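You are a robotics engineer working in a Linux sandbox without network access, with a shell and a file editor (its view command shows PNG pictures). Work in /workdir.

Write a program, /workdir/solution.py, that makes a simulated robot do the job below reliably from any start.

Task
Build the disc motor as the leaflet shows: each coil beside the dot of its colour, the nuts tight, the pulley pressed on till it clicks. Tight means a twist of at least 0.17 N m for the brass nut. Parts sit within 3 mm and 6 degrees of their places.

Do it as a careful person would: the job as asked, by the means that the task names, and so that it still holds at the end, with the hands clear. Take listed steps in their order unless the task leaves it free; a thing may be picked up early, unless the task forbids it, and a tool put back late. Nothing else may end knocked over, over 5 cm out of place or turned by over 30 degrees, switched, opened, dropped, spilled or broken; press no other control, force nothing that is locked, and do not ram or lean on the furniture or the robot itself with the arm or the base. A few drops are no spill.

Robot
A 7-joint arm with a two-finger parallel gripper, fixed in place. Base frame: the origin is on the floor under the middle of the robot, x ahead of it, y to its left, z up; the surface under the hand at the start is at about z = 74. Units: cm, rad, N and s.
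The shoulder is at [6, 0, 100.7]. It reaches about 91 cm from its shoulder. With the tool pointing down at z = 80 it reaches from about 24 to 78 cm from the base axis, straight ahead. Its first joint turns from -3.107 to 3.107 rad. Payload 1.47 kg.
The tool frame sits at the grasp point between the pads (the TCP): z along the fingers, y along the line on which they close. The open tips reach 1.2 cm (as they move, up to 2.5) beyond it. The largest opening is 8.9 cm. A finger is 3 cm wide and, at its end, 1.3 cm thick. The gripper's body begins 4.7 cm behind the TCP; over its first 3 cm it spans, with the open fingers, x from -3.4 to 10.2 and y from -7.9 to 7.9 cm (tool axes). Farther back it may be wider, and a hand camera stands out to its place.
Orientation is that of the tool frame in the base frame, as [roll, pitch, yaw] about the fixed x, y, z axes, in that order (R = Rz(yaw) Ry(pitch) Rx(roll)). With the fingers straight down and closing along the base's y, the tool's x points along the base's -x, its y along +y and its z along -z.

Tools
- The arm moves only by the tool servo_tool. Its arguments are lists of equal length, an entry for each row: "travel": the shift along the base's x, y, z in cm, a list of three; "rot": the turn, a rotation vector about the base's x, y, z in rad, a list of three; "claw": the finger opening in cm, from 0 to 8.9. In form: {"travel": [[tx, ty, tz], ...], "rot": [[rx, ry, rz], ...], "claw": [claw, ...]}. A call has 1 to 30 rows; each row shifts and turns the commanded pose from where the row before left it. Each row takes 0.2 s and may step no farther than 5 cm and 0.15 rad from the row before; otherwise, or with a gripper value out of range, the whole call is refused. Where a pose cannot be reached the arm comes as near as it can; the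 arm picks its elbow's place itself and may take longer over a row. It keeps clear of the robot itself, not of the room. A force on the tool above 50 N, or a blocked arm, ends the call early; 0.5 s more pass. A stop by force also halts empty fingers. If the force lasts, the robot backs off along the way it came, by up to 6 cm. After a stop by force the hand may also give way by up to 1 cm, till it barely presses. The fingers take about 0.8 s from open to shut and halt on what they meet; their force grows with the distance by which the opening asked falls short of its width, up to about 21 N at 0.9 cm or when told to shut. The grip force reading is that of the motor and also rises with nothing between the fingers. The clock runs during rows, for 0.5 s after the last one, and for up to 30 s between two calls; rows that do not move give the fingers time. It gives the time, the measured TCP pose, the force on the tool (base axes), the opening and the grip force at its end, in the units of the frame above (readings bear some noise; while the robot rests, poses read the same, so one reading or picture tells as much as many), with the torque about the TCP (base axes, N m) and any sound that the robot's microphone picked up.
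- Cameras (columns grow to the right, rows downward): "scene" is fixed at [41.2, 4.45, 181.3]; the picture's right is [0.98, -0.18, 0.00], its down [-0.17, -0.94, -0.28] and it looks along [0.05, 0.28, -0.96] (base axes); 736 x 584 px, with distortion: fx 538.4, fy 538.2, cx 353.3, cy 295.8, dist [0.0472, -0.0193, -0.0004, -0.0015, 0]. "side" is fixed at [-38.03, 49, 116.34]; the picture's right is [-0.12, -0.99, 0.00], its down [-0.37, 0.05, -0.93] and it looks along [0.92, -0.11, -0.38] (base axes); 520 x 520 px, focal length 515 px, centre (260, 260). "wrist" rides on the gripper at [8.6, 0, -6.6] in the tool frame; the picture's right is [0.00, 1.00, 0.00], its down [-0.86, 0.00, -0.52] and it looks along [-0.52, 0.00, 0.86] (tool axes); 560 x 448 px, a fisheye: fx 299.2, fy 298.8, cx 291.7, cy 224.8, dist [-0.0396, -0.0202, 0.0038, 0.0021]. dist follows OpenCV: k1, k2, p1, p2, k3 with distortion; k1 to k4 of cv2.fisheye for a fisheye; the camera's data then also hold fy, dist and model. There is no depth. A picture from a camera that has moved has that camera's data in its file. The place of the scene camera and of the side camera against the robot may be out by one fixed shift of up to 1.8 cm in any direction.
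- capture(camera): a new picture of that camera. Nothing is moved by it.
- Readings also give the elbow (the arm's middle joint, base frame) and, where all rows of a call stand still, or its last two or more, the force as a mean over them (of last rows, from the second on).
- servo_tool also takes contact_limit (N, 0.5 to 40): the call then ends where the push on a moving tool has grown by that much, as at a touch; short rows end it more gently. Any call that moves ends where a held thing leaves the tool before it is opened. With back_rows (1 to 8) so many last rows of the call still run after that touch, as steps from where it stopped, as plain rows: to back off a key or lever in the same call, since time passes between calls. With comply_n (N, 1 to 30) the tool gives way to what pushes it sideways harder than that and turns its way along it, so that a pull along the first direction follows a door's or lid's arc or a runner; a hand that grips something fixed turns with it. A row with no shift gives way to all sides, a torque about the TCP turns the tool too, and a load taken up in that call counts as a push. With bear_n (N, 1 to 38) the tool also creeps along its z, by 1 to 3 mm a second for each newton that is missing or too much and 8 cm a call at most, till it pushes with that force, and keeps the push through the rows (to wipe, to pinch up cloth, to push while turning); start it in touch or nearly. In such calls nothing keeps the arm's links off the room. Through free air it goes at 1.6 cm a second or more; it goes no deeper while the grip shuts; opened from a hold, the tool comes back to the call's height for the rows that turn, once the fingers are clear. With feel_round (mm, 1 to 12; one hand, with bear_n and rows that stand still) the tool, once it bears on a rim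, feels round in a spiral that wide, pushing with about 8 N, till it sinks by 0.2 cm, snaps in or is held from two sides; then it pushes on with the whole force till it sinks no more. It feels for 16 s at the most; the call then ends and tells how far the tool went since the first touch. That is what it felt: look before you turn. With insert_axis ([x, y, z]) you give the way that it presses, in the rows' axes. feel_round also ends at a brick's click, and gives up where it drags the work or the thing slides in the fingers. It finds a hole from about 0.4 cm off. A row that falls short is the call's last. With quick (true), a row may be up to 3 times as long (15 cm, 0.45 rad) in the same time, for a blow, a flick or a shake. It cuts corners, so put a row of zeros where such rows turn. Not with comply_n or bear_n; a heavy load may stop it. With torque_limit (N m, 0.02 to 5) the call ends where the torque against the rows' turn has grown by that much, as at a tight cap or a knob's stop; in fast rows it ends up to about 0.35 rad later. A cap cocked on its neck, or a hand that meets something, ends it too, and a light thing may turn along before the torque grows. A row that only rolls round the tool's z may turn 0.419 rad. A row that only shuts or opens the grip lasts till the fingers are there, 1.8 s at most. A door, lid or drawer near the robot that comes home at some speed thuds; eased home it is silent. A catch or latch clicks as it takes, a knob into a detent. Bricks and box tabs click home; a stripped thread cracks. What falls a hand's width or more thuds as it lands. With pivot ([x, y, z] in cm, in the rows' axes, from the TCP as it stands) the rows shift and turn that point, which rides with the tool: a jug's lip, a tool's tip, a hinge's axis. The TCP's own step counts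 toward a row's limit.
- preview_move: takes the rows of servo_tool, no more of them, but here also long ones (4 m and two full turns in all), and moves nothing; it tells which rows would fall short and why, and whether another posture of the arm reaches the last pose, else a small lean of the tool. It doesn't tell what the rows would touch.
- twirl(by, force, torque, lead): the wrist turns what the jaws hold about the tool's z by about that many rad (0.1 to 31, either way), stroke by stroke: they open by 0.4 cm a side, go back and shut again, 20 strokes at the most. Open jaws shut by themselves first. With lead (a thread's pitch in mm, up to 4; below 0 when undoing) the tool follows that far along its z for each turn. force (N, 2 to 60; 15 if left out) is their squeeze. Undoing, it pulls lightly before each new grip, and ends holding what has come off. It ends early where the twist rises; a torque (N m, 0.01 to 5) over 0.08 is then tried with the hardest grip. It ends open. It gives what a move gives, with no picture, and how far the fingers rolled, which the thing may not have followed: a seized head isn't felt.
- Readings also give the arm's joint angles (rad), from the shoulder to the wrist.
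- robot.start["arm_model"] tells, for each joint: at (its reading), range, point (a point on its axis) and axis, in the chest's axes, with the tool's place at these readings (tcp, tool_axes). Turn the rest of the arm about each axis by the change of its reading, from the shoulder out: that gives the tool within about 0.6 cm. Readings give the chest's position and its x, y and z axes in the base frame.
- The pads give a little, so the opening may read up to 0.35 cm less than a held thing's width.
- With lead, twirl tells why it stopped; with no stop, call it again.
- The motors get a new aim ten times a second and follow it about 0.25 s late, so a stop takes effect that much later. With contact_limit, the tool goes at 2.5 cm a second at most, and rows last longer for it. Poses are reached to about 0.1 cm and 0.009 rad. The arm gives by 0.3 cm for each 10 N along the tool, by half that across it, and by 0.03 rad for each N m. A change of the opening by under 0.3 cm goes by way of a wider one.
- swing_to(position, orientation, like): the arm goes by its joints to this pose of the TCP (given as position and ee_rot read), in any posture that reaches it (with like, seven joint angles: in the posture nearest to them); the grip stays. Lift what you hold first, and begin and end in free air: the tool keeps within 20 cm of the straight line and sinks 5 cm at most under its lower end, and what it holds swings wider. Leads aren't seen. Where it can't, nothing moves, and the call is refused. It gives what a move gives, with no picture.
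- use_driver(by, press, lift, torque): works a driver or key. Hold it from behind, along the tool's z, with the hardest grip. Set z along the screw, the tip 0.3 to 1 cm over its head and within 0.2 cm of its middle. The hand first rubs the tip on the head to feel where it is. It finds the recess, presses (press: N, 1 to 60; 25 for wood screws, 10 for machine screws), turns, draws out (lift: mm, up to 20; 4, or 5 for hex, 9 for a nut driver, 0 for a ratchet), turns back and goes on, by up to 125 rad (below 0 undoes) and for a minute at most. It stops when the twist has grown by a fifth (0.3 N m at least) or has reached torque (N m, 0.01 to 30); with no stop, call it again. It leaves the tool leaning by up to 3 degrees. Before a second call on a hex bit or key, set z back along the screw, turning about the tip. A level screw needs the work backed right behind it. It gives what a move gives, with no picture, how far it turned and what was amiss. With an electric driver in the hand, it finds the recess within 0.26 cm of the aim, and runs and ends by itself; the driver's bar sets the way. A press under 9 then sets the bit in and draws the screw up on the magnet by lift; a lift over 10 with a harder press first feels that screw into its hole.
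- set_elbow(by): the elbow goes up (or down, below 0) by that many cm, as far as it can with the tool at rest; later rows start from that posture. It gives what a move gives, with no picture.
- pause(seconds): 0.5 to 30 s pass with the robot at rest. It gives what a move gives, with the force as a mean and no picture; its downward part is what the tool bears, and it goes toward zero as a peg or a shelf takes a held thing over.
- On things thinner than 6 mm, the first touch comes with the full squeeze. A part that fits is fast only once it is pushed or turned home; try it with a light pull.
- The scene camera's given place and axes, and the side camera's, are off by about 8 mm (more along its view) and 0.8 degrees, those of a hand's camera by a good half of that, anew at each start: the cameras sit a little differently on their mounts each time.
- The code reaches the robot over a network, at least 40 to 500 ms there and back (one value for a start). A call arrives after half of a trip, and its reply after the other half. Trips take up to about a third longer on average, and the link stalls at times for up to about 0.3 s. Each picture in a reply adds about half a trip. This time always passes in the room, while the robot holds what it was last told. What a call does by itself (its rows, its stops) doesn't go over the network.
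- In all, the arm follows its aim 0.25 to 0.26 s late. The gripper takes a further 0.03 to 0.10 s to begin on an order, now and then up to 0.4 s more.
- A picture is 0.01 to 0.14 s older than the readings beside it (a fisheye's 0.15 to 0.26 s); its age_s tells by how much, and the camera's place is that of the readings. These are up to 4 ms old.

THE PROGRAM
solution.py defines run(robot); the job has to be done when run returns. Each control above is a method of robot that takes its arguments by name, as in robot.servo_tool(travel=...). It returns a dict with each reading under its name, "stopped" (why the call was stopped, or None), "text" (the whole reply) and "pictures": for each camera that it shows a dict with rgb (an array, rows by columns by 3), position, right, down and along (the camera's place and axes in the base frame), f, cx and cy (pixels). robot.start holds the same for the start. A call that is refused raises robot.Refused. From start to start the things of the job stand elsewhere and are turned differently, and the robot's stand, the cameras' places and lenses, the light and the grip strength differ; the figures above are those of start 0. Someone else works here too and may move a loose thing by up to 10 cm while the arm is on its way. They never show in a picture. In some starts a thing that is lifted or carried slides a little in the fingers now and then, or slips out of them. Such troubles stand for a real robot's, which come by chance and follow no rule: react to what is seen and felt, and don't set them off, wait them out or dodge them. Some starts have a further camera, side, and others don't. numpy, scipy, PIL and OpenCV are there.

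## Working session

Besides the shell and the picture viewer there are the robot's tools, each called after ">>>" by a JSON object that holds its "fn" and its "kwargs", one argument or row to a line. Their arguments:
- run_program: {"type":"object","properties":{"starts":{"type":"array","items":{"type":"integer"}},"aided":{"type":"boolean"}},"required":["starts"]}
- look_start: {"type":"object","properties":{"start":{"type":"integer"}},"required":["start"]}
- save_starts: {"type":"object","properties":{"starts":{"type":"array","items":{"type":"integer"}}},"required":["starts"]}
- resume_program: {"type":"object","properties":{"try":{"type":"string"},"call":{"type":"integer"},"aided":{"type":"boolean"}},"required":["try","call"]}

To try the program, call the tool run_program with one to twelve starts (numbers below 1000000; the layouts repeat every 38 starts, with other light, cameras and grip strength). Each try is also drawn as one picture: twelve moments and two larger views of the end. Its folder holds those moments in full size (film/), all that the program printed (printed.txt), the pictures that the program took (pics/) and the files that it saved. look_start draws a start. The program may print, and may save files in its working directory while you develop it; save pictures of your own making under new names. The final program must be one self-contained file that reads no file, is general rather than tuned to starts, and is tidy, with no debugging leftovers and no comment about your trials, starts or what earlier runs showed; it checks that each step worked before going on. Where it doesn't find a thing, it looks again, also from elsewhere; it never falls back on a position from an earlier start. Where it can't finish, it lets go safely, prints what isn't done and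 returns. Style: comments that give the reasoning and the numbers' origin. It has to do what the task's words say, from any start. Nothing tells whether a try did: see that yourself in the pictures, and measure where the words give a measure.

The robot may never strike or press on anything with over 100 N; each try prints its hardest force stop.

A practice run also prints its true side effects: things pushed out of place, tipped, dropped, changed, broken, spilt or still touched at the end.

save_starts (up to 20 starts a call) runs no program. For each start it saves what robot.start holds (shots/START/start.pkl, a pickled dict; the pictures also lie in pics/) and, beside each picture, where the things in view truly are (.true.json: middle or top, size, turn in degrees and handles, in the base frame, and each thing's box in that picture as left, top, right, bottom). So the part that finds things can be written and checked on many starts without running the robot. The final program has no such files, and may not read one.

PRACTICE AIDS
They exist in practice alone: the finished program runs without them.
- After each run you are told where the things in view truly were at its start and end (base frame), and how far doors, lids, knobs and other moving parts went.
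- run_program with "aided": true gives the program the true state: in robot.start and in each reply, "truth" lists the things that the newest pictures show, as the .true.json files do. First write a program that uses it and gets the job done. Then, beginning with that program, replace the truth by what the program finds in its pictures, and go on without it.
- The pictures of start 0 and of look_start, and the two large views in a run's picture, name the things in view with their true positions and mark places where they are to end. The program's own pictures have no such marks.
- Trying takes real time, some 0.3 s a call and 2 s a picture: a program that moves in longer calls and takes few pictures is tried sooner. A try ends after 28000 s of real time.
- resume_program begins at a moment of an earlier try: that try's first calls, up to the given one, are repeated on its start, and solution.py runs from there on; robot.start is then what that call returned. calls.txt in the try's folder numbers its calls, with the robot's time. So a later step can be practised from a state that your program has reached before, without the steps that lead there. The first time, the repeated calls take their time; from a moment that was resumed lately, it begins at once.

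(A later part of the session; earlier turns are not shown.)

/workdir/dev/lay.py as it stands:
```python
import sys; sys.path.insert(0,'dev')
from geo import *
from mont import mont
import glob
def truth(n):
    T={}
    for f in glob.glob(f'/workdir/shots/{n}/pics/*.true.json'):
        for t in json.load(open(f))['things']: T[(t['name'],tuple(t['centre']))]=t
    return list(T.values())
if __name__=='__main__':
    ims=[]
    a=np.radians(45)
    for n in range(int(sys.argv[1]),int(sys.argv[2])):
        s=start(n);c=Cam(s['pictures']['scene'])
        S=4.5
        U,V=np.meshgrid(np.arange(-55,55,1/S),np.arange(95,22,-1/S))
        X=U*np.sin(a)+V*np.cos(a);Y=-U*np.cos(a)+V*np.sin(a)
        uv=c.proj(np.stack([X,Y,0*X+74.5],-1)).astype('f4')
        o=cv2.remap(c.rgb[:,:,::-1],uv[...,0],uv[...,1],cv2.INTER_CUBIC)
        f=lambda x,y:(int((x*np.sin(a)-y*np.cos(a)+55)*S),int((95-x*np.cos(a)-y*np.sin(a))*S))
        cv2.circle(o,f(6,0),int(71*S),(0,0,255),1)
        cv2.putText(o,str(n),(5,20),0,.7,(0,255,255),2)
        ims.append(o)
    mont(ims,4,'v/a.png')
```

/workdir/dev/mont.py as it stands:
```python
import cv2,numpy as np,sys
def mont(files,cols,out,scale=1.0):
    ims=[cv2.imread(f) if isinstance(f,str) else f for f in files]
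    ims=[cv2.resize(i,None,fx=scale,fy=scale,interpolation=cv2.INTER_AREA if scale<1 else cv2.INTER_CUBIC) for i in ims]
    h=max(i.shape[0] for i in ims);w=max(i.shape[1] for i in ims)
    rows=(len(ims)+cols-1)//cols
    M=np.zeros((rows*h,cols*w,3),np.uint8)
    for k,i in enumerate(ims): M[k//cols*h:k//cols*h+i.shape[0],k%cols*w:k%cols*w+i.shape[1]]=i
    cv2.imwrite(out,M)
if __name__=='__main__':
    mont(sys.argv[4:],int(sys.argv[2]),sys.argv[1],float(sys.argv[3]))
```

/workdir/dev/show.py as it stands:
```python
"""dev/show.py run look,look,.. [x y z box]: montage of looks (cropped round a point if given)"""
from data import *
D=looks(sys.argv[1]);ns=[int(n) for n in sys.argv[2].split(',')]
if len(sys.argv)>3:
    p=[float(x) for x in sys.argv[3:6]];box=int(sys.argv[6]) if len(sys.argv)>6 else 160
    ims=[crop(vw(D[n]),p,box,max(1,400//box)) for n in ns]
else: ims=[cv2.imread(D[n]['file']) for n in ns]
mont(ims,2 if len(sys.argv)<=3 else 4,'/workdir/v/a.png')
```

```bash
cd /workdir; cat src/c_vision2.py
```

```text
# Spans of redness, blueness and brightness against the mat. Neutral grey has a redness near 0.11.
TONES = {
    'red': ((0.45, 9), (-0.4, 0.15), (-9, 9)),
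    'yellow': ((-0.05, 0.5), (-9, -0.25), (-9, 9)),
    'blue': ((-9, 0.2), (0.17, 9), (-9, 9)),
    'copper': ((0.35, 9), (-9, -0.2), (-9, 9)),
    'green': ((-9, -0.05), (-9, -0.15), (-9, 9)),
    'brass': ((0.08, 0.5), (-9, -0.25), (-9, 9)),
    'bright brass': ((0.07, 0.45), (-0.8, 0), (-0.5, 9)),  # its top can glare almost white
    'grey': ((0.045, 0.25), (-0.13, 0.08), (-9, 9)),
    'black': ((-0.15, 0.3), (-0.2, 0.2), (-9, -0.4)),
    'teal': ((-0.6, -0.07), (-0.12, 0.12), (-9, 9)),
    'cream': ((0.08, 0.35), (-0.4, -0.06), (-0.2, 9)),
    'paper': ((0.07, 0.3), (-0.25, 0.02), (-0.1, 9)),
    'mat': ((-0.05, 0.05), (-0.05, 0.05), (-0.7, 9)),
}
COLOURS = ('red', 'yellow', 'blue')

# kind: tone and height of its broadest face, grid for the search, turn after which it looks alike
FACES = {
    'stator': ('grey', DECK, 0.6, 0), 'rack': ('cream', 1.15, 0.5, TAU / 2),
    'leaflet': ('paper', 2.5, 1.0, TAU), 'plate': ('teal', 0.4, 0.6, TAU / 3),
    'rotor': ('grey', 0.7, 0.5, 0), 'coil': (None, 2.4, 0.25, 0), 'pulley': ('red', 1.6, 0.25, 0),
    'nut': ('bright brass', 1.95, 0.25, 0), 'bearing': ('grey', 1.2, 0.25, 0),
    'sleeve': ('black', 5.2, 0.2, 0), 'shaft': ('grey', 8.2, 0.2, 0),
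}
# Edge scores that count as the real thing: about two thirds of what each gives in a clear view.
CONVINCING = {'stator': 0.3, 'rack': 0.4, 'leaflet': 0.3, 'plate': 0.22, 'rotor': 0.35, 'coil': 0.45,
              'pulley': 0.35, 'nut': 0.36, 'bearing': 0.27, 'sleeve': 0.33, 'shaft': 0.18}


def mat_tint(views):
    """The mat fills much of the views and is less red than floor, paper and metal."""
    values = np.vstack([tints(view.rgb[::4, ::4])[view.free[::4, ::4] > 0] for view in views])
    values = values[values[:, 2] > np.median(values[:, 2]) - 0.3, :2]
    mat = np.median(values[values[:, 0] < np.percentile(values[:, 0], 35)], 0)
    for _ in range(3):
        mat = np.median(values[np.abs(values - mat).max(1) < 0.04], 0)
    return mat


def share_of(images, views, points, doubt=0.02):
    """For each point, the mean of the views' images where they show it. Steep views count most;
    doubt is the weight of one more view that shows nothing."""
    total, weights = 0.0, doubt
    for image, view in zip(images, views):
        pixels = view.project(points)
        steepness = (view.eye - points)[..., 2] / np.linalg.norm(view.eye - points, axis=-1)
        weight = sample(view.free, pixels) * steepness ** 3
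        total, weights = total + weight * sample(image, pixels), weights + weight
    return (total / weights).astype(np.float32)


def tone_share(tone, views, points):
    return share_of([view.has_tone([tone]) for view in views], views, points)


def patch(thing, centre, radius, z):
    """Points on a small level circle of the thing."""
    return apply(thing.pose, np.array([[centre[0] + x, centre[1] + y, z]
                                       for x, y in around(radius, range(0, 360, 30))]))


def best_views(thing, views, count=4):
    middle = apply(thing.pose, [[0, 0, min(thing.shape.height, 5) / 2]])
    showing = [view for view in views if sample(view.free, view.project(middle))[0] > 0.5]
    return sorted(showing, key=lambda view: np.linalg.norm(view.eye - middle))[:count]


def blobs(kind, tone, views, centre, span, count):
    """Likely poses near centre: where the kind's outline is filled by its tone, and the rim isn't."""
    _, height, step, period = FACES[kind]
    shape = SHAPES[kind]

    def grid(half):
        axis = np.arange(-int(half / step), int(half / step) + 1) * step
        return np.stack(np.meshgrid(axis, axis, [0]), -1)[:, :, 0]

    places, near = grid(span) + centre, grid(shape.radius + 2)
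    heights = (0.4, height / 2, height) if kind == 'sleeve' else (height,)
    share = np.prod([tone_share(tone, views, places + z * UP) for z in heights], 0)
    turns = np.arange(0, period, 1.5 / shape.radius) if period else [0]
    x, y, r = shape.solids[np.abs(shape.solids[:, 4] - height) < 0.3, :3].T[:, :, None, None]
    responses = []
    for turn in turns:
        own = apply(make_pose(turn=-turn * UP), near)
        out = (np.hypot(own[..., 0] - x, own[..., 1] - y) - r).min(0)
        inside, rim = out < 0, (out > 0.3) & (out < 0.3 + 3 * step)
        responses.append(cv2.filter2D(share, -1, inside / inside.sum() - 0.8 * rim / rim.sum()))
        if kind == 'leaflet':  # it is set up to be read from the robot's side
            responses[-1] *= places @ heading(turn + TAU / 4) > 0.6 * np.hypot(places[..., 0], places[..., 1])
    best = np.max(responses, 0)
    poses = []
    while len(poses) < count and best.max() > 0.15:
        at = np.unravel_index(best.argmax(), best.shape)
        poses.append(make_pose(places[at], turns[np.argmax([r[at] for r in responses])] * UP))
        best[np.linalg.norm(places - places[at], axis=2) < np.clip(shape.radius, 1.5, 8)] = 0
    return poses


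def settle(thing, views, others, span):
    """Search within span of the thing's supposed place, fit it there and return its edge score."""
    turned = thing.shape.radius > 8
    slide(thing, views, others, span, max(0.1, span / 8))
    if turned:
        spin(thing, views, others, np.linspace(-1.2, 1.2, 13) / thing.shape.radius)
    return fit(thing, views, others, LEVEL_AND_YAW if turned else LEVEL)


def find_stator(views, table):
    """The stator, roughly: a grey disc, turned so that its green terminal block is in place."""
    found = []
    for pose in blobs('stator', 'grey', views, table * UP, 100, 4):
        stator = Thing('stator', pose)
        turns = np.arange(0, TAU, 0.05)
        block = np.array([[x, y, 2.8] for x in np.linspace(-2, 2, 9) for y in (-7.4, -8.0, -8.6)])
        points = np.array([apply(nudged(pose, [0, 0, 0, 0, 0, turn]), block) for turn in turns])
        green = tone_share('green', views, points).mean(1)
        stator.pose = nudged(pose, [0, 0, 0, 0, 0, np.angle((green ** 3 * np.exp(1j * turns)).sum())])
        showing = best_views(stator, views, 1)
        if showing:
            slide(stator, showing, (), 2.5, 0.25)
            spin(stator, showing, (), np.linspace(-0.3, 0.3, 21))
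            score = settle(stator, showing, (), 1.0)
            found.append((score + green.max(), stator))
    return max(found, key=lambda f: f[0])[1] if found else None


def find(kind, colour, views, centre, others):
    """The things of this kind that stand within 80 cm of centre, apart from the others; best first."""
    poses = blobs(kind, colour or FACES[kind][0], views, centre, 80, 40)
    if kind == 'shaft':  # its sides mirror the mat, so its holes in the rack are tried as well
        poses += [make_pose(apply(rack.pose, [x, 0, 0.1])) for rack in others if rack.kind == 'rack'
                  for x in RACK_HOLES]
    candidates = []
    for pose in poses:
        thing = Thing(kind, pose, colour)
        showing = best_views(thing, views)
        on_mat = showing and tone_share('mat', showing, patch(thing, (0, 0), thing.shape.radius + 3, 0)).mean() > 0.15
        if on_mat and np.hypot(*thing.position[:2]) < 105 and not overlaps(thing, others):
            thing.score = settle(thing, showing, others, 3 * FACES[kind][2])
            candidates.append(thing)
    found = []
    for thing in sorted(candidates, key=lambda thing: -thing.score):
        if thing.score > CONVINCING[kind] and not overlaps(thing, [*others, *found]):
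            found.append(thing)
    log('find', kind, colour, [round(t.score, 2) for t in found], [round(t.score, 2) for t in candidates if t not in found and t.score > 0.15])  #DBG
    return found


def still_there(thing, views, others):
    seen = Thing(thing.kind, thing.pose)
    score = settle(seen, best_views(seen, views), others, 0.4)
    return score > CONVINCING[thing.kind] and np.linalg.norm(seen.position - thing.position) < 0.35


def overlaps(thing, others):
    """Whether the thing's middle lies within something else; only the shaft belongs in the rack."""
    for other in others:
        if other is not thing and (thing.kind, other.kind) != ('shaft', 'rack'):
            x, y, r = other.shape.solids[:, :3].T
            middle = other.local(thing.position)
            if (np.hypot(middle[0] - x, middle[1] - y) < r + 0.5).any():
                return True
    return False



# ---------------------------------------------------------------- finding what has fallen

def tones_of(kind, colour):
    return {'coil': (colour, 'copper'), 'nut': ('brass',), 'bearing': ('grey', 'black'),
            'rotor': ('grey', 'black')}.get(kind, FACES[kind][:1])


def traces(kind, colour, view, others):
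    """From 0 to 1, how much each pixel newly speaks for the part. Its tone counts half where a
    known thing has it too. Steel on the motor's steel shows only by edges that nothing explains."""
    tones = tones_of(kind, colour)
    alike = [other for other in others if set(tones) & set(tones_of(other.kind, other.colour))]
    if 'grey' not in tones:
        return view.has_tone(tones) * view.news * (1 - view.cover(alike) / 2)
    known = view.cover([Thing('relief', other.pose) if other.kind == 'stator' else other for other in others])
    density = 3 * cv2.GaussianBlur(view.sharp * view.free * (1 - known), (0, 0), 4)
    return np.clip(density, view.has_tone(tones) * (1 - view.cover(others)), 1) * view.news


def peaks(places, strength, spacing, count):
    """The strongest local maxima as (strength, place), no closer together than spacing."""
    found, strength = [], strength * (strength == maximum_filter(strength, 3))
    while len(found) < count and strength.max() > 0.01:
        found.append((strength.max(), places.reshape(-1, 3)[strength.argmax()]))
        strength[np.linalg.norm(places - found[-1][1], axis=-1) < spacing] = 0
    return found


def unclaimed(places, things, margin):
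    """1 for the places that lie outside all of the things."""
    result = np.ones(places.shape[:-1], np.float32)
    for thing in things:
        near = np.hypot(*np.moveaxis(places - thing.position, -1, 0)[:2]) < thing.shape.radius + margin
        local = thing.local(places[near])
        x, y, r, bottom, top = thing.shape.solids.T[:, :, None]
        inside = ((np.hypot(local[:, 0] - x, local[:, 1] - y) < r + margin)
                  & (local[:, 2] > bottom - margin) & (local[:, 2] < top + margin))
        result[near] *= ~inside.any(0)
    return result


def spots_on_bench(kind, colour, views, centre, others, count):
    """Where something of this part's size covers the mat that none of the others accounts for."""
    shape, step = SHAPES[kind], 0.4
    axis = np.arange(-70, 70, step)
    places = (lattice(axis, axis, [min(shape.radius, shape.height / 2)]) + centre).reshape(len(axis), -1, 3)
    free = unclaimed(places, others, 0.6)
    covered = share_of([(1 - view.has_tone(['mat'])) * view.news for view in views], views, places) ** 2 * free
    toned = share_of([traces(kind, colour, view, others) for view in views], views, places)
    strength = cv2.GaussianBlur(covered * (1 + toned) / 2, (0, 0), 0.4 * shape.extent / step)
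    reach = int((shape.extent + 3) / step)
    rim = np.hypot(*np.mgrid[-reach:reach + 1, -reach:reach + 1]) * step - shape.extent - 2
    rim = np.abs(rim) < 1
    return peaks(places, strength - cv2.filter2D(covered, -1, rim / rim.sum()), 2 * shape.extent, count)


def tone_in_space(kind, colour, views, foot, span, others):
    """Places in the free space over a point of the bench, and how much of a lump of this part's
    size and tone the views show there."""
    shape, step = SHAPES[kind], 0.4
    axis = np.arange(-span, span, step)
    places = (lattice(axis, axis, np.arange(0.4, 12, step)) + foot).reshape(len(axis), len(axis), -1, 3)
    share = share_of([traces(kind, colour, view, others) for view in views], views, places, doubt=0.2)
    return places, gaussian_filter(share ** 3 * unclaimed(places, others, 0.2), 0.4 * shape.extent / step)


def rods(views, foot, span):
    """For each direction, 7.5 degrees apart, the place over the foot at which both long edges of
    the shaft's stem show best. Gives (merit, pose), with the stem's middle as the origin."""
    hazes = [view.haze * view.free[..., None] for view in views]
    # The search must be fine across the rod, but may be coarse along it.
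    grid = lattice(*[np.arange(-span - 2, span + 2, step) for step in (0.35, 0.3, 2.0)])
    for lean in np.radians(np.arange(15, 91, 7.5)):
        for way in np.linspace(0, TAU, int(48 * np.sin(lean)), endpoint=False):
            turn = make_pose(4 * UP, way * UP) @ make_pose(turn=(0, lean, 0))
            places, axis, merit = apply(turn, grid), turn[:3, 2], 0
            low_end = places[:, 2] - 2 * axis[2]
            places = foot + places[(np.hypot(*places.T[:2]) < span) & (low_end > 0.5) & (low_end < 6)]
            for haze, view in zip(hazes, views):
                start, end = (np.float32(view.project(places + step * axis)) for step in (-2.4, 2.4))
                along = (end - start) / np.linalg.norm(end - start, axis=1, keepdims=True)
                normal, line = along[:, ::-1] * np.float32([1, -1]), np.linspace(start, end, 7, axis=1)
                side = normal * np.float32(0.6 * view.lens[0] / np.linalg.norm(view.eye - places, axis=1, keepdims=True))
                ridges = [np.einsum('ijk->ik', sample(haze, line + s * side[:, None])) for s in (-1, 1)]
                both = [agreement(ridge, normal) for ridge in ridges]
                merit = merit + np.minimum(*both) + np.maximum(*both) / 2
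            yield merit.max(), make_pose(places[merit.argmax()] - 4 * UP) @ turn


def steel_on_motor(kind, views, stator, others):
    """Steel on steel has no colour to tell it by, so all of the space over the stator is searched
    for the edges of a level bearing or a toppled shaft. Gives the three likeliest poses."""
    if kind == 'bearing':
        starts = [make_pose(stator.position + step) for step in lattice((-5, 5), (-5, 5), np.arange(DECK, 9, 0.3))]
        grid = lattice(*[np.arange(-5, 5, 0.25)] * 2, [0])
    else:
        best = sorted(rods(views, stator.position, 11), key=lambda pair: -pair[0])[:30]
        starts = [pose @ make_pose(turn=(flip, 0, 0)) @ make_pose(-5.3 * UP) for _, pose in best for flip in (0, np.pi)]
        grid = lattice([-0.15, 0, 0.15], [-0.15, 0, 0.15], np.arange(-2.4, 2.5, 0.2))
    found = []
    for pose in starts:
        thing, shifts = Thing(kind, pose), grid @ pose[:3, :3].T
        # What is hidden holds for one place only, and a bearing's grid is too wide for that.
        merit = evidence(thing, views, others if kind == 'shaft' else (), shifts, coarse=True)
        merit *= unclaimed(thing.middle + shifts, others, 0.3)
        found.append((merit.max(), make_pose(shifts[merit.argmax()]) @ pose))
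    log('steel', [(int(m), apply(p, SHAPES[kind].middle).round(1), p[:3, 2].round(2)) for m, p in sorted(found, key=lambda pair: -pair[0])[:4]])  #DBG
    return [pose for _, pose in sorted(found, key=lambda pair: -pair[0])[:3]]


def attitudes(kind, resting):
    """The ways a part may be tipped, 15 degrees apart; on the open bench it stands or lies flat."""
    widest = 3 if SHAPES[kind].radius > 5 else 6 if kind in TWO_ENDED else 12
    for steps in range(0, widest + 1, 6 if resting else 1):
        lean = steps * TAU / 24
        for way in np.linspace(0, TAU, int(23.9 * np.sin(lean)) + 1, endpoint=False):
            for turn in np.arange(0, TAU / 3, 0.15) if kind == 'plate' else [0]:
                yield make_pose(turn=lean * heading(way)) @ make_pose(turn=turn * UP)


def contrast(thing, views, images):
    """By how much the views' images fill the part's outline more than a band round it."""
    result = []
    for view, image in zip(views, images):
        inside = view.silhouette(thing)
        band = cv2.dilate(inside, np.ones((15, 15), np.uint8)) - inside
        result.append(np.subtract(*[(image * view.free * mask).sum() / ((view.free * mask).sum() + 20)
                                    for mask in (inside, band)]))
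    return np.mean(result)


def convincing(thing, views, others):
    """Edges and colour make up for each other. For steel its traces stand in for colour; being
    blurred, they count half as much again. On the motor it may have neither, and edges have to
    do, but not for a tipped bearing: seen from the side, its rings fit any rim."""
    tones, merit = tones_of(thing.kind, thing.colour), thing.score / CONVINCING[thing.kind]
    images = [1.5 * traces(thing.kind, None, view, others) if 'grey' in tones else view.has_tone(tones)
              for view in views]
    log('convincing?', merit, contrast(thing, views, images), evidence(thing, views, others)[0])  #DBG
    if thing.score > 0.2 and merit + 2 * contrast(thing, views, images) > 2.1:
        return True
    tipped = thing.kind == 'bearing' and lean_of(thing.pose) > 0.3
    return merit > 1.5 and evidence(thing, views, others)[0] > 12 * len(views) and not tipped


def locate(kind, colour, centre, views, others, table, guesses):
    """The part near centre, in the attitude that best explains the edges and the colours.
    The guesses are poses that are tried besides those that the search brings up."""
    shape = SHAPES[kind]
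    room = cKDTree(np.vstack([other.skin for other in others])).query(centre)[0]
    resting = room > shape.extent and centre[2] < table + 3
    others = [other for other in others if np.linalg.norm(other.middle - centre) < other.shape.extent + 10]
    # A pixel speaks for the part if it has its tone, unless all round it has that tone too.
    tones = [view.has_tone(tones_of(kind, colour)) for view in views]
    votes = [cv2.GaussianBlur(view.free * (tone - np.maximum(cv2.blur(tone, (99, 99)), 0.5)), (0, 0), 1.5)
             for tone, view in zip(tones, views)]
    trust = 100 if 'grey' in tones_of(kind, colour) else 400  # bare steel mirrors the mat in places
    # A body's mean silhouette is a quarter of its surface.
    area = sum(TAU * r * (r + top - bottom) for _, _, r, bottom, top in shape.solids) / 4

    def best_shift(pose, span, step):
        thing, axis = Thing(kind, pose, colour), np.arange(-span, span + step / 2, step)
        gap = thing.skin[:, 2].min() - table
        if resting:
            thing.pose, shifts = nudged(pose, [0, 0, -gap, 0, 0, 0]), lattice(axis, axis, [0])
        else:  # the centre may be anywhere along a long part
            along = np.linspace(-1, 1, 9) * min(span, 1.2) * max(1, shape.height / 2.5)
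            shifts = lattice(axis, axis, along) @ pose[:3, :3].T
            shifts = shifts[shifts[:, 2] >= min(-gap - 0.2, shifts[:, 2].max())]
        merit = evidence(thing, views, others, shifts, coarse=True)
        for vote, view in zip(votes, views):
            inside = cv2.findNonZero(view.silhouette(thing))
            if inside is not None:
                moved = view.project(thing.middle + shifts) - view.project(thing.middle)
                size = len(inside) / area * (np.linalg.norm(view.eye - centre) / view.lens[0]) ** 2
                merit += trust * size * sample(vote, inside[::len(inside) // 150 + 1, 0] + moved[:, None]).mean(1)
        return merit.max(), make_pose(shifts[merit.argmax()]) @ thing.pose

    def best_poses(pose, turns, span, step):
        tries = [best_shift(pose @ make_pose(shape.middle) @ turn @ make_pose(-shape.middle), span, step)
                 for turn in turns]
        return [pose for _, pose in sorted(tries, key=lambda pair: -pair[0])]

    found = [Thing(kind, pose, colour) for pose in guesses if np.linalg.norm(apply(pose, shape.middle) - centre) < 5]
    grid = (max(2, 0.4 * shape.height), 0.2) if resting else (3 if kind == 'rotor' else 1.2, 0.3)
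    rough = best_poses(make_pose(centre - shape.middle), attitudes(kind, resting), *grid)[:5]
    for pose in rough + [thing.pose for thing in found if not thing.upright]:
        for angles, span in ((np.linspace(-0.14, 0.14, 5), 0.45), (np.linspace(-0.035, 0.035, 3), 0.2)):
            turns = [make_pose(turn=turn) for turn in lattice(angles, angles, angles if kind == 'plate' else [0])]
            pose = best_poses(pose, turns, span, span / 3)[0]
        found.append(Thing(kind, pose, colour))

    def merit(thing):
        thing.score = fit(thing, views, others, ANY_WAY)
        return evidence(thing, views, others)[0] + 0.3 * trust * len(views) * contrast(thing, views, tones)

    thing = max(found, key=merit)
    farther = Thing(kind, thing.pose, colour)
    for _ in range(4):  # a wide part's lean shows little, and takes long to come right
        fit(farther, views, others, ANY_WAY, (6, 4, 3, 2))
    thing = max((thing, farther), key=merit)
    if kind in ('nut', 'pulley', 'shaft'):
        thing = max((thing, thing.flipped()), key=merit)
    log('locate', kind, centre, 'rest' * int(resting), [(round(t.score, 2), int(evidence(t, views, others)[0]), round(contrast(t, views, tones), 2), int(np.degrees(lean_of(t.pose)))) for t in [thing] + found[-5:-2]], thing.middle, thing.pose[:3, 2])  #DBG
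    if kind in TWO_ENDED and thing.pose[2, 2] < 0:
        thing = thing.flipped()
    if lean_of(thing.pose) < 0.15 and abs(thing.position[2] - table) < 0.3:
        thing.pose = make_pose([*thing.position[:2], table], yaw_of(thing.pose) * UP)
    thing.score = fit(thing, views, others, LEVEL_AND_YAW, (1.5,))
    return thing
```

```bash
cd /workdir; cat src/e_job.py | sed -n 1,460p
```

```text
# ---------------------------------------------------------------- the job

# width: where the part is gripped. tips: height of the finger tips above its foot, which keeps
# them off whatever stands round its seat. span: the stretch of its axis that has this width.
# slack: a lean from which it falls back on its foot, about half of that at which it topples.
Grip = namedtuple('Grip', 'width tips span slack')
GRIPS = {'bearing': Grip(2.8, 0.65, (0.1, 1.1), 0.6), 'coil': Grip(3.2, 1.35, (0.1, 2.3), 0.5),
         'shaft': Grip(1.2, 6.1, (4.5, 7.0), 0), 'rotor': Grip(2.8, 1.0, (1.1, 2.1), 0),
         'sleeve': Grip(1.6, 3.2, (2.8, 4.8), 0), 'plate': Grip(4.0, 0.6, (0.65, 1.25), 0),
         'nut': Grip(2.5, 0.9, (0.9, 1.9), 0.25), 'pulley': Grip(3.4, 0.3, (0.1, 1.5), 0.6)}
# A way to grip a part; plain if the hand is upright on an upright part, as most seats need it.
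# squaring is the motion by which the closing fingers will turn the part.
Plan = namedtuple('Plan', 'merit room aim width opening plain squaring', defaults=[np.eye(4)])

ROLLS = np.linspace(-ROLL_LIMIT, ROLL_LIMIT, 39)
TRIES = 12  # for each part
STROKE, PITCH, THREAD = 5.4, 0.1, 8.3  # one turn of the wrist; the studs' pitch; where a nut bites


class Seat:
    """A part's place on the stator; entry is the height at which its foot first meets anything."""

    def __init__(self, name, kind, place, height, entry):
        self.name, self.kind, self.place, self.height, self.entry = name, kind, place, height, entry
        self.colour, self.done = None, False


def leaflet_steps():
    """The seats in the leaflet's order. Heights are above the stator's foot."""
    middle, shaft_top, stud_top = (0, 0), 10.1, 9.0
    return [Seat('lower bearing', 'bearing', middle, DECK, 2.35),
            *[Seat('coil', 'coil', pole, DECK, 4.3) for pole in POLES],
            Seat('shaft', 'shaft', middle, 1.9, 3.0),
            Seat('rotor', 'rotor', middle, 4.55, shaft_top),
            *[Seat('sleeve', 'sleeve', stud, DECK, stud_top) for stud in STUDS],
            Seat('bearing plate', 'plate', middle, 7.0, shaft_top),
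            Seat('upper bearing', 'bearing', middle, 7.4, shaft_top),
            *[Seat('nut', 'nut', stud, 7.7, stud_top) for stud in STUDS],
            Seat('pulley', 'pulley', middle, 8.9, shaft_top)]


def aim_with(tool_point, point, yaw, tilt):
    """The aim that brings a point of the hand to a point of the room."""
    return np.array([*(point - hand_pose([0, 0, 0, yaw, tilt])[:3, :3] @ tool_point), yaw, tilt])


def way_to_rest(kind, axis):
    """For a held part with this axis (tool frame): the least lean at which the hand can put it
    down (upright, lying or on its head), and the hand's tilt for that, as mild as may be."""
    if abs(axis[1]) > 0.7:  # held by its ends
        return TAU / 4, 0.0
    for lean in (0, TAU / 4, -TAU / 4, np.pi):
        exact = wrap(np.arctan2(axis[0], -axis[2]) + lean)
        slack = min(GRIPS[kind].slack, 0.25 if lean else 1)
        tilt = np.clip(np.clip(exact, STEEPEST[0], 0.6), exact - slack, exact + slack)
        if STEEPEST[0] - 0.1 < tilt < STEEPEST[1] + 0.15:
            return abs(lean), tilt


def upright_plans(thing, points, rolls, tilts):
    """Grasps from above. A tilted hand reaches farther, but pinches with its fingers' low corners."""
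    width, tips, *_ = GRIPS[thing.kind]
    for tilt, roll in lattice(tilts, rolls):
        yaw, ahead = bearing_of(thing.position) + roll, max(0.4, 1.5 - 2.2 * tilt)
        height = tips if thing.kind == 'plate' else max(0.3, tips - ahead * np.tan(tilt))
        corner = thing.position - ahead * heading(yaw) + height * UP
        aim = aim_with([-1.5, 0, finger_tip(width)], corner, yaw, tilt)
        if reachable(aim) and reachable(raised(aim, 4)):
            for spare in (1.4, 0.7):
                room = clearance(aim, finger_boxes(width + spare) + BODY, points)
                merit = 4 * min(room, 0.4) + min(room, 1.5) + 0.4 * spare - 0.1 * abs(roll)
                yield Plan(merit - (1.5 + tilt) * (tilt > 0), room, aim, width, width + spare, tilt == 0)


def awkward_plans(thing, points, table, skews):
    """Grasps of a fallen or hemmed-in part. The fingers close level, so they must close across
    its axis, or along it if it lies flat. Grasps that can bring it nearer to upright rank first.
    A skew (-1 to 1) turns the hand off square, by up to 0.8 rad on a rod and 0.25 on the rest."""
    shape, axis, bearing = thing.shape, thing.pose[:3, 2], bearing_of(thing.middle)
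    grips = [(GRIPS[thing.kind].width, GRIPS[thing.kind].span)]
    if thing.kind == 'shaft' and lean_of(thing.pose) > 0.8:
        grips.append((1.8, (1.2, 2.6)))  # the collar
    along = np.arctan2(axis[1], axis[0]) - bearing
    rolls = ROLLS[1::3] if abs(axis[2]) > 0.99 else wrap(along + np.array([0, np.pi]))
    ways = [(roll, width, apply(thing.pose, np.outer(np.linspace(*span, 9), UP)))
            for roll in rolls for width, span in grips]
    if abs(axis[2]) < 0.1 and shape.height < 6:
        ends = thing.middle + np.outer(np.linspace(-0.6, 0.6, 9), UP)
        ways += [(wrap(along + side), shape.height, ends) for side in (-TAU / 4, TAU / 4)]
    points, tilts = np.vstack([points, thing.skin]), (*STEEPEST, -0.4, -0.2, 0, 0.25, 0.5, 0.65, 0.82)
    for (roll, width, line), tilt, skew in product(ways, tilts, skews):
        axes, tip = hand_pose([0, 0, 0, bearing + roll, tilt])[:3, :3], finger_tip(width)
        lean, last_tilt = way_to_rest(thing.kind, axis @ axes)
        progress = lean < lean_of(thing.pose) - 0.7
        last_height = -((thing.skin - line[4]) @ axes @ hand_pose([0, 0, 0, 0, last_tilt])[2, :3]).min()
        skew *= 0.8 if width < 1.7 and shape.height > 5 else 0.25
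        squaring = make_pose(line[4], skew * UP) @ make_pose(-line[4])
        for x in np.arange(-2.0, 2.1, 0.2):
            # The fingers' low corners must clear the bench now, and when the part is put down.
            deepest = min((height - 0.12 - 1.55 * abs(np.sin(t)) - x * np.sin(t)) / np.cos(t)
                          for height, t in ((line[4, 2] - table, tilt), (last_height, last_tilt)))
            for depth, spare in product({min(deepest, 1.4), min(deepest, 0.4)}, (1.4, 0.7)):
                held = (line - line[4]) @ axes + [x, 0, tip - depth]
                cover = (np.mean((np.abs(held[:, 0]) < 1.4) & (held[:, 2] < tip - 0.1))
                         * np.linalg.norm(line[8] - line[0]))
                aim = aim_with(held[4], line[4], bearing + roll + skew, tilt)
                if (abs(roll + skew) < ROLL_LIMIT and cover > 0.4 and lowest(aim, BODY) > table + 0.5
                        and reachable(aim) and reachable(raised(aim, 4))):
                    opening = min(width + spare + 5 * np.tan(abs(skew)), OPEN)
                    room = clearance(aim, finger_boxes(opening) + BODY, points)
                    merit = (30 * min(room, 0.08) + 7 * min(room, 0.25) + min(room, 0.7)
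                             + min(cover, 1.2) + min(1.5 - abs(x), depth, 0.7)
                             + 2.5 * progress - 0.5 * (width != grips[0][0]) - 5 * abs(skew)
                             - 0.1 * abs(roll) - 0.7 * max(abs(tilt), abs(last_tilt)) ** 2)
                    yield Plan(merit, room, aim, width, opening, False, squaring)


class Job:
    def __init__(self, robot):
        self.arm = Arm(robot)
        self.arm.job = self  #DBG
        self.seats = leaflet_steps()
        self.stator = None
        self.fixtures, self.loose = [], []
        # The part in the hand, its pose in the hand's frame and the fingers' gap on it.
        self.held = self.grasp = self.width = None
        self.bench = None  # an outline that is known to lie on the bench
        self.first_views = []
        # For getting a part back: where the hand lost it, and the places and grasps tried in vain.
        self.last_seen, self.searched, self.fumbled = self.arm.hand[:3, 3], [], []
        # The scene camera is pointed at the work, which tells where to look. Its axis is followed
        # down to the bench's given height.
        scene = robot.start['pictures']['scene']
        eye, along = np.array(scene['position']), np.array(scene['along'])
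        self.facing = bearing_of(eye + along * (BENCH_HEIGHT - eye[2]) / along[2])

    @property
    def table(self):
        return self.stator.position[2]

    def seat_position(self, seat, height):
        return apply(self.stator.pose, [*seat.place, height])

    def seated(self, seat):
        return Thing(seat.kind, self.stator.pose @ make_pose([*seat.place, seat.height]), seat.colour)

    def motor(self):
        return [self.stator, *[self.seated(seat) for seat in self.seats if seat.done]]

    def things(self, but=None):
        return [thing for thing in (*self.motor(), *self.fixtures, *self.loose) if thing is not but]

    def obstacles(self, but=None):
        """Points on all that is in the way. The hand comes from above, so overhangs reach down."""
        overhangs = [part.skin - depth * UP for part in self.motor()[1:] if part.shape.radius > 5
                     for depth in (1.5, 3.0)]
        return np.vstack([thing.skin for thing in self.things(but)] + overhangs)

    # ------------------------------------------------------------ moving about

    def travel(self, goal):
        """Up, across and down, as low as what stands on the way allows."""
        arm, points = self.arm, self.obstacles()
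        boxes = finger_boxes(max(arm.claw, arm.gap)) + BODY
        if self.held:
            skin = apply(self.grasp, self.held.shape.skin)
            boxes.append(np.transpose([skin.min(0), skin.max(0)]))

        def clear(aim, margin=1.0):
            return lowest(aim, boxes) > self.table + margin and clearance(aim, boxes, points) > margin

        def across(first, last, step):
            return [within_reach(aim) for aim in path(first, last, step)]

        def crossing(start, end):
            for z in np.arange(min(start[2], end[2], 105), 106, 0.75):
                first, last = (within_reach(raised(aim, max(0, z - aim[2]))) for aim in (start, end))
                if clear(first) and clear(last) and all(map(clear, across(first, last, 1.5))):
                    break
            return first, last

        def go(first, last):
            # The servo cuts corners by what it covers in its 0.25 s lag, so they get a row of rest.
            stopped = arm.rows(path(arm.aim, first, 2.0) + [first] + across(first, last, 3.0))
            self.check_grip()
            if stopped not in (None, 'out of reach'):
                raise Trouble(f'the arm was stopped on its way ({stopped})')

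        log('travel', goal)  #DBG
        if self.held and DROPS.get(self.step): self.drop_test(*crossing(arm.aim, goal))  #DBG
        if arm.contorted or folded(arm.aim) or folded(goal):
            # Passing through straight, the servo would turn the wrist over.
            go(*crossing(arm.aim, squared(arm.aim)))
            arm.swing_over(goal)
            first, last = crossing(squared(goal), goal)
            go(first, last)
        else:
            first, last = crossing(arm.aim, goal)
            go(first, last)
            # On a long way the servo lets the elbow wander; a swing puts the posture right.
            if abs(last[4] * np.sin(last[3] - bearing_of(last))) < 0.1:
                top = last
                while top[2] < 103 and not clear(top, min(0.6 + arm.stray, 4.9)):
                    top = within_reach(raised(top, 0.75))
                if top is not last:
                    arm.move(top)
                arm.try_swing(top)
        stopped = np.abs(goal - arm.aim).max() > 0.1 and arm.move(last, goal, step=1.5)
        self.check_grip()
        if stopped:
            raise Trouble(f'the arm was stopped on its way ({stopped})')

    def drop_test(self, first, last):  #DBG
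        arm = self.arm; share = DROPS[self.step].pop(0); way = path(first, last, 3.5); k = max(1, int(round(share * len(way))))  #DBG
        if share < 0: return  #DBG
        arm.rows(path(arm.aim, first, 2.0) + [first] + way[:k]); arm.claw = arm.gap + 1.5  #DBG
        arm.rows((way[k:k + 2] + [way[min(k + 1, len(way) - 1)]] * 4)[:4]); self.held = None; raise Trouble('TEST DROP')  #DBG

    def withdraw(self):
        """Straight up to above everything, and open."""
        arm = self.arm
        if arm.aim is None:  # the starting posture is not one that aims describe
            arm.note(arm.robot.servo_tool(travel=[[0, 0, max(0, 106 - arm.hand[2, 3]) / 8]] * 8,
                                          rot=[[0, 0, 0]] * 8, claw=[OPEN] * 8))
        else:
            arm.swing_over(arm.aim * [1, 1, 1, 1, 0])
            arm.grip(OPEN)

    # ------------------------------------------------------------ looking over the bench

    def fan(self, shift):
        """Views straight down from two arcs; the fingers hide different strips in each."""
        self.withdraw()
        # Beyond 1.9 rad the arm would meet the robot's own body.
        bearings = np.linspace(*np.clip(self.facing + shift + np.array([-1.3, 1.3]), -1.9, 1.9), 11)
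        if bearing_of(self.arm.hand[:3, 3]) > self.facing:
            bearings = bearings[::-1]
        # 0.543 rad is the camera's own slant.
        views = self.arm.look_from([polar_aim(bearing, (60, 38)[i % 2], 103, bearing, 0.543)
                                    for i, bearing in enumerate(bearings)])
        if len(views) < 3:
            raise Trouble('the arm could not get over the bench')
        return views

    def views_round(self, point):
        """Close views from above and from three sides, well clear of all that is known."""
        views, boxes, points = [], finger_boxes(OPEN) + BODY, self.obstacles()
        self.arm.grip(OPEN)
        for roll, tilt in ((-2.0, 0), (0, 0), (0, 0.5), (2.0, 0)):
            aim = within_reach(aim_with([0, 0, 10.5], point, bearing_of(point) + roll, tilt))
            while clearance(aim, boxes, points) < 4:
                aim = within_reach(raised(aim, 1))
            if reachable(aim, slack=0.3):
                self.travel(aim)
                views.append(self.arm.look())
        return views

    def first_look(self, views):
        """Find the stator, calibrate the camera on it and read its dots."""
        arm = self.arm
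        arm.mat = mat_tint(views)
        for view in views:
            view.set_mat(arm.mat)
        stator = find_stator(views, BENCH_HEIGHT)
        if stator is None or settle(stator, best_views(stator, views, 1), (), 1) < 0.2:
            raise Trouble('the stator was not found')
        # Different rolls and tilts tell the camera's offsets apart from the stator's place.
        aims = [aim_with([0, 0, 15], stator.position + DECK * UP, bearing_of(stator.position) + roll, tilt)
                for roll, tilt in ((0, 0.6), (1.0, 0.35), (2.2, 0), (0, 0), (-1.0, 0.35), (-2.2, 0))]
        aims = [within_reach(raised(aim, max(0, stator.position[2] + 17 - aim[2]))) for aim in aims]
        arm.swing(overhead(aims[0]))
        close = arm.look_from(aims)
        mount = calibrate(stator, close + best_views(stator, views, 3))
        log('mount', (np.linalg.inv(MOUNT) @ mount)[:3, 3], stator.position, np.degrees(yaw_of(stator.pose)), [round(scores(stator, [v])[0], 2) for v in close])  #DBG
        if len(close) < 4 or min(scores(stator, [view])[0] for view in close) < CONVINCING['stator']:
            raise Trouble('the views of the stator disagree')
        for view in views:
            view.set_mount(mount)
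        for seat, dot in zip([seat for seat in self.seats if seat.kind == 'coil'], DOTS):
            points = patch(stator, dot, 0.25, DECK)
            seat.colour = max(COLOURS, key=lambda colour: tone_share(colour, close, points).mean())
        if any(sum(seat.colour == colour for seat in self.seats) != 2 for colour in COLOURS):
            raise Trouble('the dots could not be read')
        arm.mount, self.stator = mount, stator

    def follow_stator(self, views):
        """Find the stator again, which may have been pushed by up to 12 cm and turned."""
        if settle(self.stator, best_views(self.stator, views), self.motor()[1:], 0.6) > CONVINCING['stator']:
            return
        showing = best_views(self.stator, views, 3)
        guesses = [Thing('stator', nudged(self.stator.pose, [0, 0, 0, 0, 0, turn]))
                   for turn in np.linspace(-0.9, 0.9, 31)]
        self.stator = max(guesses, key=lambda guess: slide(guess, showing, (), 12, 0.4))
        if settle(self.stator, best_views(self.stator, views), (), 0.6) < 0.15:
            raise Trouble('the stator was not found')

    def survey(self, attempt):
        """List the parts that are still to be fitted. Every other attempt repeats the opening views,
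        which shows what has changed; the rest look from other places."""
        views = self.fan((0, 0.13, 0, -0.13, 0, 0.3, 0, -0.3)[attempt % 8])
        if self.stator is None:
            self.first_look(views)
            self.first_views = [(view.eye, view.tints) for view in views]
        else:
            self.follow_stator(views)
            for view, (eye, earlier) in product(views, self.first_views):
                if np.linalg.norm(view.eye - eye) < 0.5:
                    view.set_news(earlier)
        centre = polar_aim(self.facing, 45, self.table, 0, 0)[:3]
        for kind in ('leaflet', 'rack'):
            if all(thing.kind != kind for thing in self.fixtures):
                self.fixtures += find(kind, None, views, centre, [self.stator])[:1]
        self.loose = [thing for thing in self.loose if still_there(thing, views, self.things(thing))]
        newcomers = []
        for (kind, colour), number in sorted(self.missing().items(), key=lambda item: list(FACES).index(item[0][0])):
            found = find(kind, colour, views, centre, self.things() + newcomers)
            newcomers += [thing for thing in found if self.on_bench(thing.position, 20)][:number]
        for t in self.fixtures + self.loose + newcomers: log('  ', t.kind, t.colour or '', t.position, t.score, 'new' * (t in newcomers))  #DBG
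        # From afar a fallen part can pass for a standing one, so doubtful ones get a closer look.
        self.loose += newcomers
        for thing in newcomers:
            if self.bench is not None or thing.score < 1.2 * CONVINCING[thing.kind]:
                self.loose.remove(thing)
                self.examine(thing.kind, thing.colour, thing.middle, [thing.pose])
        if self.bench is None:
            self.bench = cv2.convexHull(np.float32([t.position[:2] for t in (self.stator, *self.loose)]))
        for kind, colour in self.missing().elements():
            self.hunt(kind, colour, views, centre)

    def missing(self):
        return (Counter((seat.kind, seat.colour) for seat in self.seats if not seat.done)
                - Counter((thing.kind, thing.colour) for thing in self.loose))

    def on_bench(self, spot, margin):
        if abs(bearing_of(spot)) > 2.15 or range_of(spot) > 95:
            return False
        return self.bench is None or cv2.pointPolygonTest(self.bench, spot[:2].tolist(), True) > -margin

    def open_seats(self, kind):
        """Poses in which a part of this kind may sit in a seat: home, or not yet pushed or screwed down."""
        return [nudged(self.seated(seat).pose, [0, 0, rise, 0, 0, 0]) for rise in (0, 0.3, 0.6)
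                for seat in self.seats if seat.kind == kind and not seat.done]

    def examine(self, kind, colour, centre, guesses=()):
        """Look closely for a part near centre, however it lies, and list it if it is there."""
        def off(spot):
            return np.linalg.norm(spot - centre)

        views, others = self.views_round(centre), self.things()
        # It may have rolled or been moved some way off, but traces count the less the farther off they are.
        spots = peaks(*tone_in_space(kind, colour, views, [*centre[:2], self.table], 11, others), 2, 12) if views else []
        spots = sorted((pair for pair in spots if off(pair[1]) < 10.5), key=lambda pair: (9 + off(pair[1]) ** 2) / pair[0])
        log('recentre', [(round(float(s), 2), (p - centre).round(1)) for s, p in spots[:2]])  #DBG
        spots = [spot for _, spot in spots[:1]]
        if any(off(spot) > 2 for spot in spots) or len(guesses) > len(spots):
            spots.append(centre)
        for spot in spots:
            close = self.views_round(spot) if off(spot) > 5 else views
            if len(close) > 1:
                thing = locate(kind, colour, spot, close, others, self.table, [*guesses, *self.open_seats(kind)])
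                twin = any(np.linalg.norm(thing.middle - other.middle) < 1
                           for other in others if other.kind == kind or other in self.loose)
                log('EXAMINED', kind, thing.score, 'twin' * twin, thing.middle, 'lean', np.degrees(lean_of(thing.pose)))  #DBG
                if not twin and convincing(thing, close, others):
                    self.loose.append(thing)
                    return thing
        self.searched.append(centre)
        return None

    def hunt(self, kind, colour, views, centre):
        """A part that isn't standing on the bench has fallen over, or onto the motor."""
        def promise(pair):
            strength, spot = pair
            tries = sum(np.linalg.norm(spot - searched) < 2.5 for searched in self.searched)
            return strength * 0.25 ** tries / (1 + (np.hypot(*(spot - self.last_seen)[:2]) / 12) ** 2)

        def on_motor(views):
            spots = peaks(*tone_in_space(kind, colour, views, self.stator.position, 13, self.things()), 2, 30)
            return [pair for pair in spots if np.hypot(*(pair[1] - self.stator.position)[:2]) < 11]

        def found_among(spots):
            log('HUNT', kind, colour, [(round(float(s), 2), round(float(promise((s, p))), 3), p.round(1)) for s, p in sorted(spots, key=promise)[::-1][:5]])  #DBG
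            return any(self.examine(kind, colour, max(spots, key=promise)[1]) for _ in spots[:2])

        bench = [pair for pair in spots_on_bench(kind, colour, views, centre, self.things(), 40)
                 if self.on_bench(pair[1], 20)]
        if found_among(bench + on_motor(views)):
            return
        views = self.views_round(self.stator.position + 4 * UP)
        # It may have dropped right into a seat, where little of it shows but its edges.
        for pose in self.open_seats(kind):
            thing = Thing(kind, pose, colour)
            thing.score = fit(thing, views, self.things(), 0.2 * ANY_WAY)
            log('in seat?', kind, thing.position, thing.score)  #DBG
            if convincing(thing, views, self.things()):
                self.loose.append(thing)
                return
        if kind in ('bearing', 'shaft') and len(views) > 1:
            guesses = steel_on_motor(kind, views, self.stator, self.things())
            if self.examine(kind, colour, apply(guesses[0], SHAPES[kind].middle), guesses):
                return
        found_among(bench + on_motor(views))

    def track_stator(self, view, part=None):
        """Follow a small shift of the stator; part is one more thing that hides it. Once the plate
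        is on, some views show little of the stator itself, and the plate stands in."""
        guides = [thing for thing in self.motor() if thing.kind in ('stator', 'plate')]
        for search, guide in product((False, True), guides):
            seen = Thing(guide.kind, guide.pose)
            others = [thing for thing in (*self.things(), part) if thing and thing.kind != guide.kind]
            score = settle(seen, [view], others, 1.5) if search else fit(seen, [view], others, LEVEL_AND_YAW)
            log('stator', score, guide.kind, search, seen.position - guide.position, np.degrees(wrap(yaw_of(seen.pose) - yaw_of(guide.pose))))  #DBG
            if score > 0.3:
                self.stator.pose = seen.pose @ np.linalg.inv(guide.pose) @ self.stator.pose
                return True
        return False

    def check_stator(self, view):
        if not self.track_stator(view, self.held):
            raise Trouble('the stator is not where it was')

    # ------------------------------------------------------------ picking up and setting down

    def plan_grasp(self, thing, rolls=ROLLS):
        def merit(plan):
            alike = [0.6, 0.6, 0.6, 0.5, 0.1]
            return plan.merit - 2 * sum((np.abs(plan.aim - aim) < alike).all() for aim in self.fumbled)

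        points = self.obstacles(thing)
        points = points[np.hypot(*(points - thing.middle).T[:2]) < 35]
        plans = upright_plans(thing, points, rolls, (0, 0.2, 0.35, 0.5, 0.65, 0.8)) if thing.upright else []
        plan = max(plans, key=merit, default=None)
        if not thing.upright or (plan and plan.room < 0.1):
            # Either end of some parts may become the foot; the hand's side of the part then decides.
            ends = (thing, thing.flipped()) if thing.kind in TWO_ENDED and lean_of(thing.pose) > 0.8 else [thing]
            # Far out, the hand cannot turn to every side, and has to take the part askew.
            for skews in ([0], np.linspace(-1, 1, 17)):
                plans = [plan for end in ends for plan in awkward_plans(end, points, self.table, skews)]
                if plans:
                    break
            other = max(plans, key=merit, default=None)
            if plan is None or (other and other.room > plan.room + 0.1):
                plan = other
        log('plan', thing.kind, plan and [np.round(x, 2) for x in plan[:5]])  #DBG
        return plan

    def pick(self, thing, plan):
        """Grip the thing and measure how it sits in the hand."""
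        arm = self.arm
        log('PICK', thing.kind, thing.colour, thing.position)  #DBG
        if plan is None:
            raise Trouble(f'the {thing.kind} is out of reach')
        rise = thing.skin[:, 2].max() - lowest(plan.aim, finger_boxes(plan.width))
        arm.claw = max(plan.opening, min(arm.claw, plan.opening + 1))
        self.travel(within_reach(raised(plan.aim, rise + 1.8)))
        arm.grip(plan.opening)
        # The thing may have been moved while the arm was on its way, so the last look is from close by.
        seen, views, others = Thing(thing.kind, thing.pose), [arm.look()], self.things(thing)
```

```bash
cd /workdir/dev; python3 show.py 024_start147 141,142,143,144,145,146,147,148 70 13.4 75 100; cat data.py
```

```text
import sys,glob,pickle,json,time
sys.path.insert(0,'/workdir/dev')
for f in sorted(glob.glob('/workdir/src/*.py')): exec(compile(open(f).read(),f,'exec'))
from mont import mont
from lay import truth
np.set_printoptions(precision=3,suppress=True,linewidth=200)
KIND={'stator plate':'stator','ball bearing':'bearing','motor shaft':'shaft','rotor disc':'rotor','spacer sleeve':'sleeve','bearing plate':'plate','brass nut':'nut'}
def kind(n): return 'coil' if 'coil' in n else 'pulley' if 'pulley' in n else KIND.get(n,n)
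def load9(s,run='009'):
    D=pickle.load(open(f'/workdir/runs/{run}_start{s}/shots.pkl','rb'));F=sorted(glob.glob(f'/workdir/runs/{run}_start{s}/pics/*_wrist.png'))[1:]
    b=[]
    for d in D:
        p=d['pic'];Rt=np.array([p['right'],p['down'],p['along']]).T@MOUNT[:3,:3].T;d['t2']=np.array(p['position'])-Rt@MOUNT[:3,3];b.append(d['t2']-d['tcp'])
    b=np.mean(b,0);V=[]
    for d,f in zip(D,F):
        p=dict(d['pic'],rgb=cv2.imread(f)[:,:,::-1]);v=View(p,d['t2']-b,d['gap'],MOUNT);v.tag=d['tag'];v.raw=p['rgb'];V.append(v)
    return V
def true_things(s):
    return [Thing(kind(t['name']),make_pose([*t['centre'][:2],t['foot_top_z'][0]],[0,0,np.radians(t['yaw'])]),t['name'].split()[0]) for t in truth(s) if kind(t['name']) in SHAPES]
def draw(v,things,others=(),box=None,S=2,gain=1,mask=True):
    im=np.clip(v.raw[:,:,::-1]*float(gain),0,255).astype('u1');im=cv2.resize(im,None,fx=S,fy=S,interpolation=cv2.INTER_CUBIC)
    if mask:
        cs,_=cv2.findContours(cv2.resize(v.free.astype('u1'),None,fx=S,fy=S,interpolation=0),cv2.RETR_LIST,cv2.CHAIN_APPROX_SIMPLE);cv2.drawContours(im,cs,-1,(255,0,255),1)
    for t in things:
        P,N=v.edges(t,others)
        for u in (v.project(apply(t.pose,P))+.5)*S-.5: cv2.circle(im,(int(u[0]*16),int(u[1]*16)),12,(0,255,0),-1,cv2.LINE_AA,4)
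    if box is not None:
        c=v.project(apply(things[0].pose,[0,0,things[0].shape.height/2]))*S
        im=cv2.getRectSubPix(im,(int(box*S),int(box*S)),(float(round(c[0])),float(round(c[1]))))
    return im
def calibrated(s):
    V=load9(s);m,p=pickle.load(open('/workdir/dev/cal9.pkl','rb'))[s]
    for v in V: v.set_mount(m)
    T=true_things(s)
    for t in T:
        if t.kind=='stator': t.pose=p
        else: t.pose[2,3]+=p[2,3]-74
        if t.kind=='plate':
            vs=[v for v in V if v.tag=='bearing plate'];p0=t.pose.copy();best=[]
            for a in (0,60):
                t.pose=nudged(p0,np.array([0,0,0,0,0,np.radians(a)]));best.append((slide(t,vs,(),3,.2),a,t.pose))
            t.pose=max(best,key=lambda b:b[0])[2];fit(t,vs,(),LEVEL_AND_YAW)
    return V,T
def closest(V,t,n=1): return sorted([v for v in V if sample(v.free,v.project(t.position[None]+[0,0,1]))[0]>.9],key=lambda v:np.linalg.norm(v.eye-t.position)*(1+np.linalg.norm(v.project(t.position)-[290,224])/400))[:n]
def looks(run):
    """list of look records of a debug run, with .view built lazily"""
    D=[];f=open(f'/workdir/runs/{run}/looks.pkl','rb')
    while True:
        try: D.append(pickle.load(f))
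        except Exception: break
    F=sorted(glob.glob(f'/workdir/runs/{run}/pics/*_wrist.png') or glob.glob(f'/workdir/keep/{run}/*_wrist.png'),key=lambda p:int(p.split('/')[-1].split('_')[0]))[1:]
    for d,fn in zip(D,F): d['file']=fn
    return [None]+D
def vw(d,mount=None,mat=None):
    rgb=cv2.imread(d['file'])[:,:,::-1];v=View(dict(d['pic'],rgb=rgb),d['tcp'],d['gap'],d['mount'] if mount is None else mount);v.raw=rgb
    mat=d['mat'] if mat is None else mat
    if mat is not None: v.set_mat(mat)
    v.things=[Thing(k,p,c) for k,p,c in d['things']]
    v.held=d['held'] and Thing(d['held'][0],v.hand@d['held'][1],d['held'][2])
    return v
def crop(v,p,box=60,S=4):
    c=v.project(np.asarray(p,float))*S
    return cv2.getRectSubPix(cv2.resize(v.raw[:,:,::-1].copy(),None,fx=S,fy=S,interpolation=cv2.INTER_CUBIC),(box*S,box*S),(float(round(c[0])),float(round(c[1]))))
```

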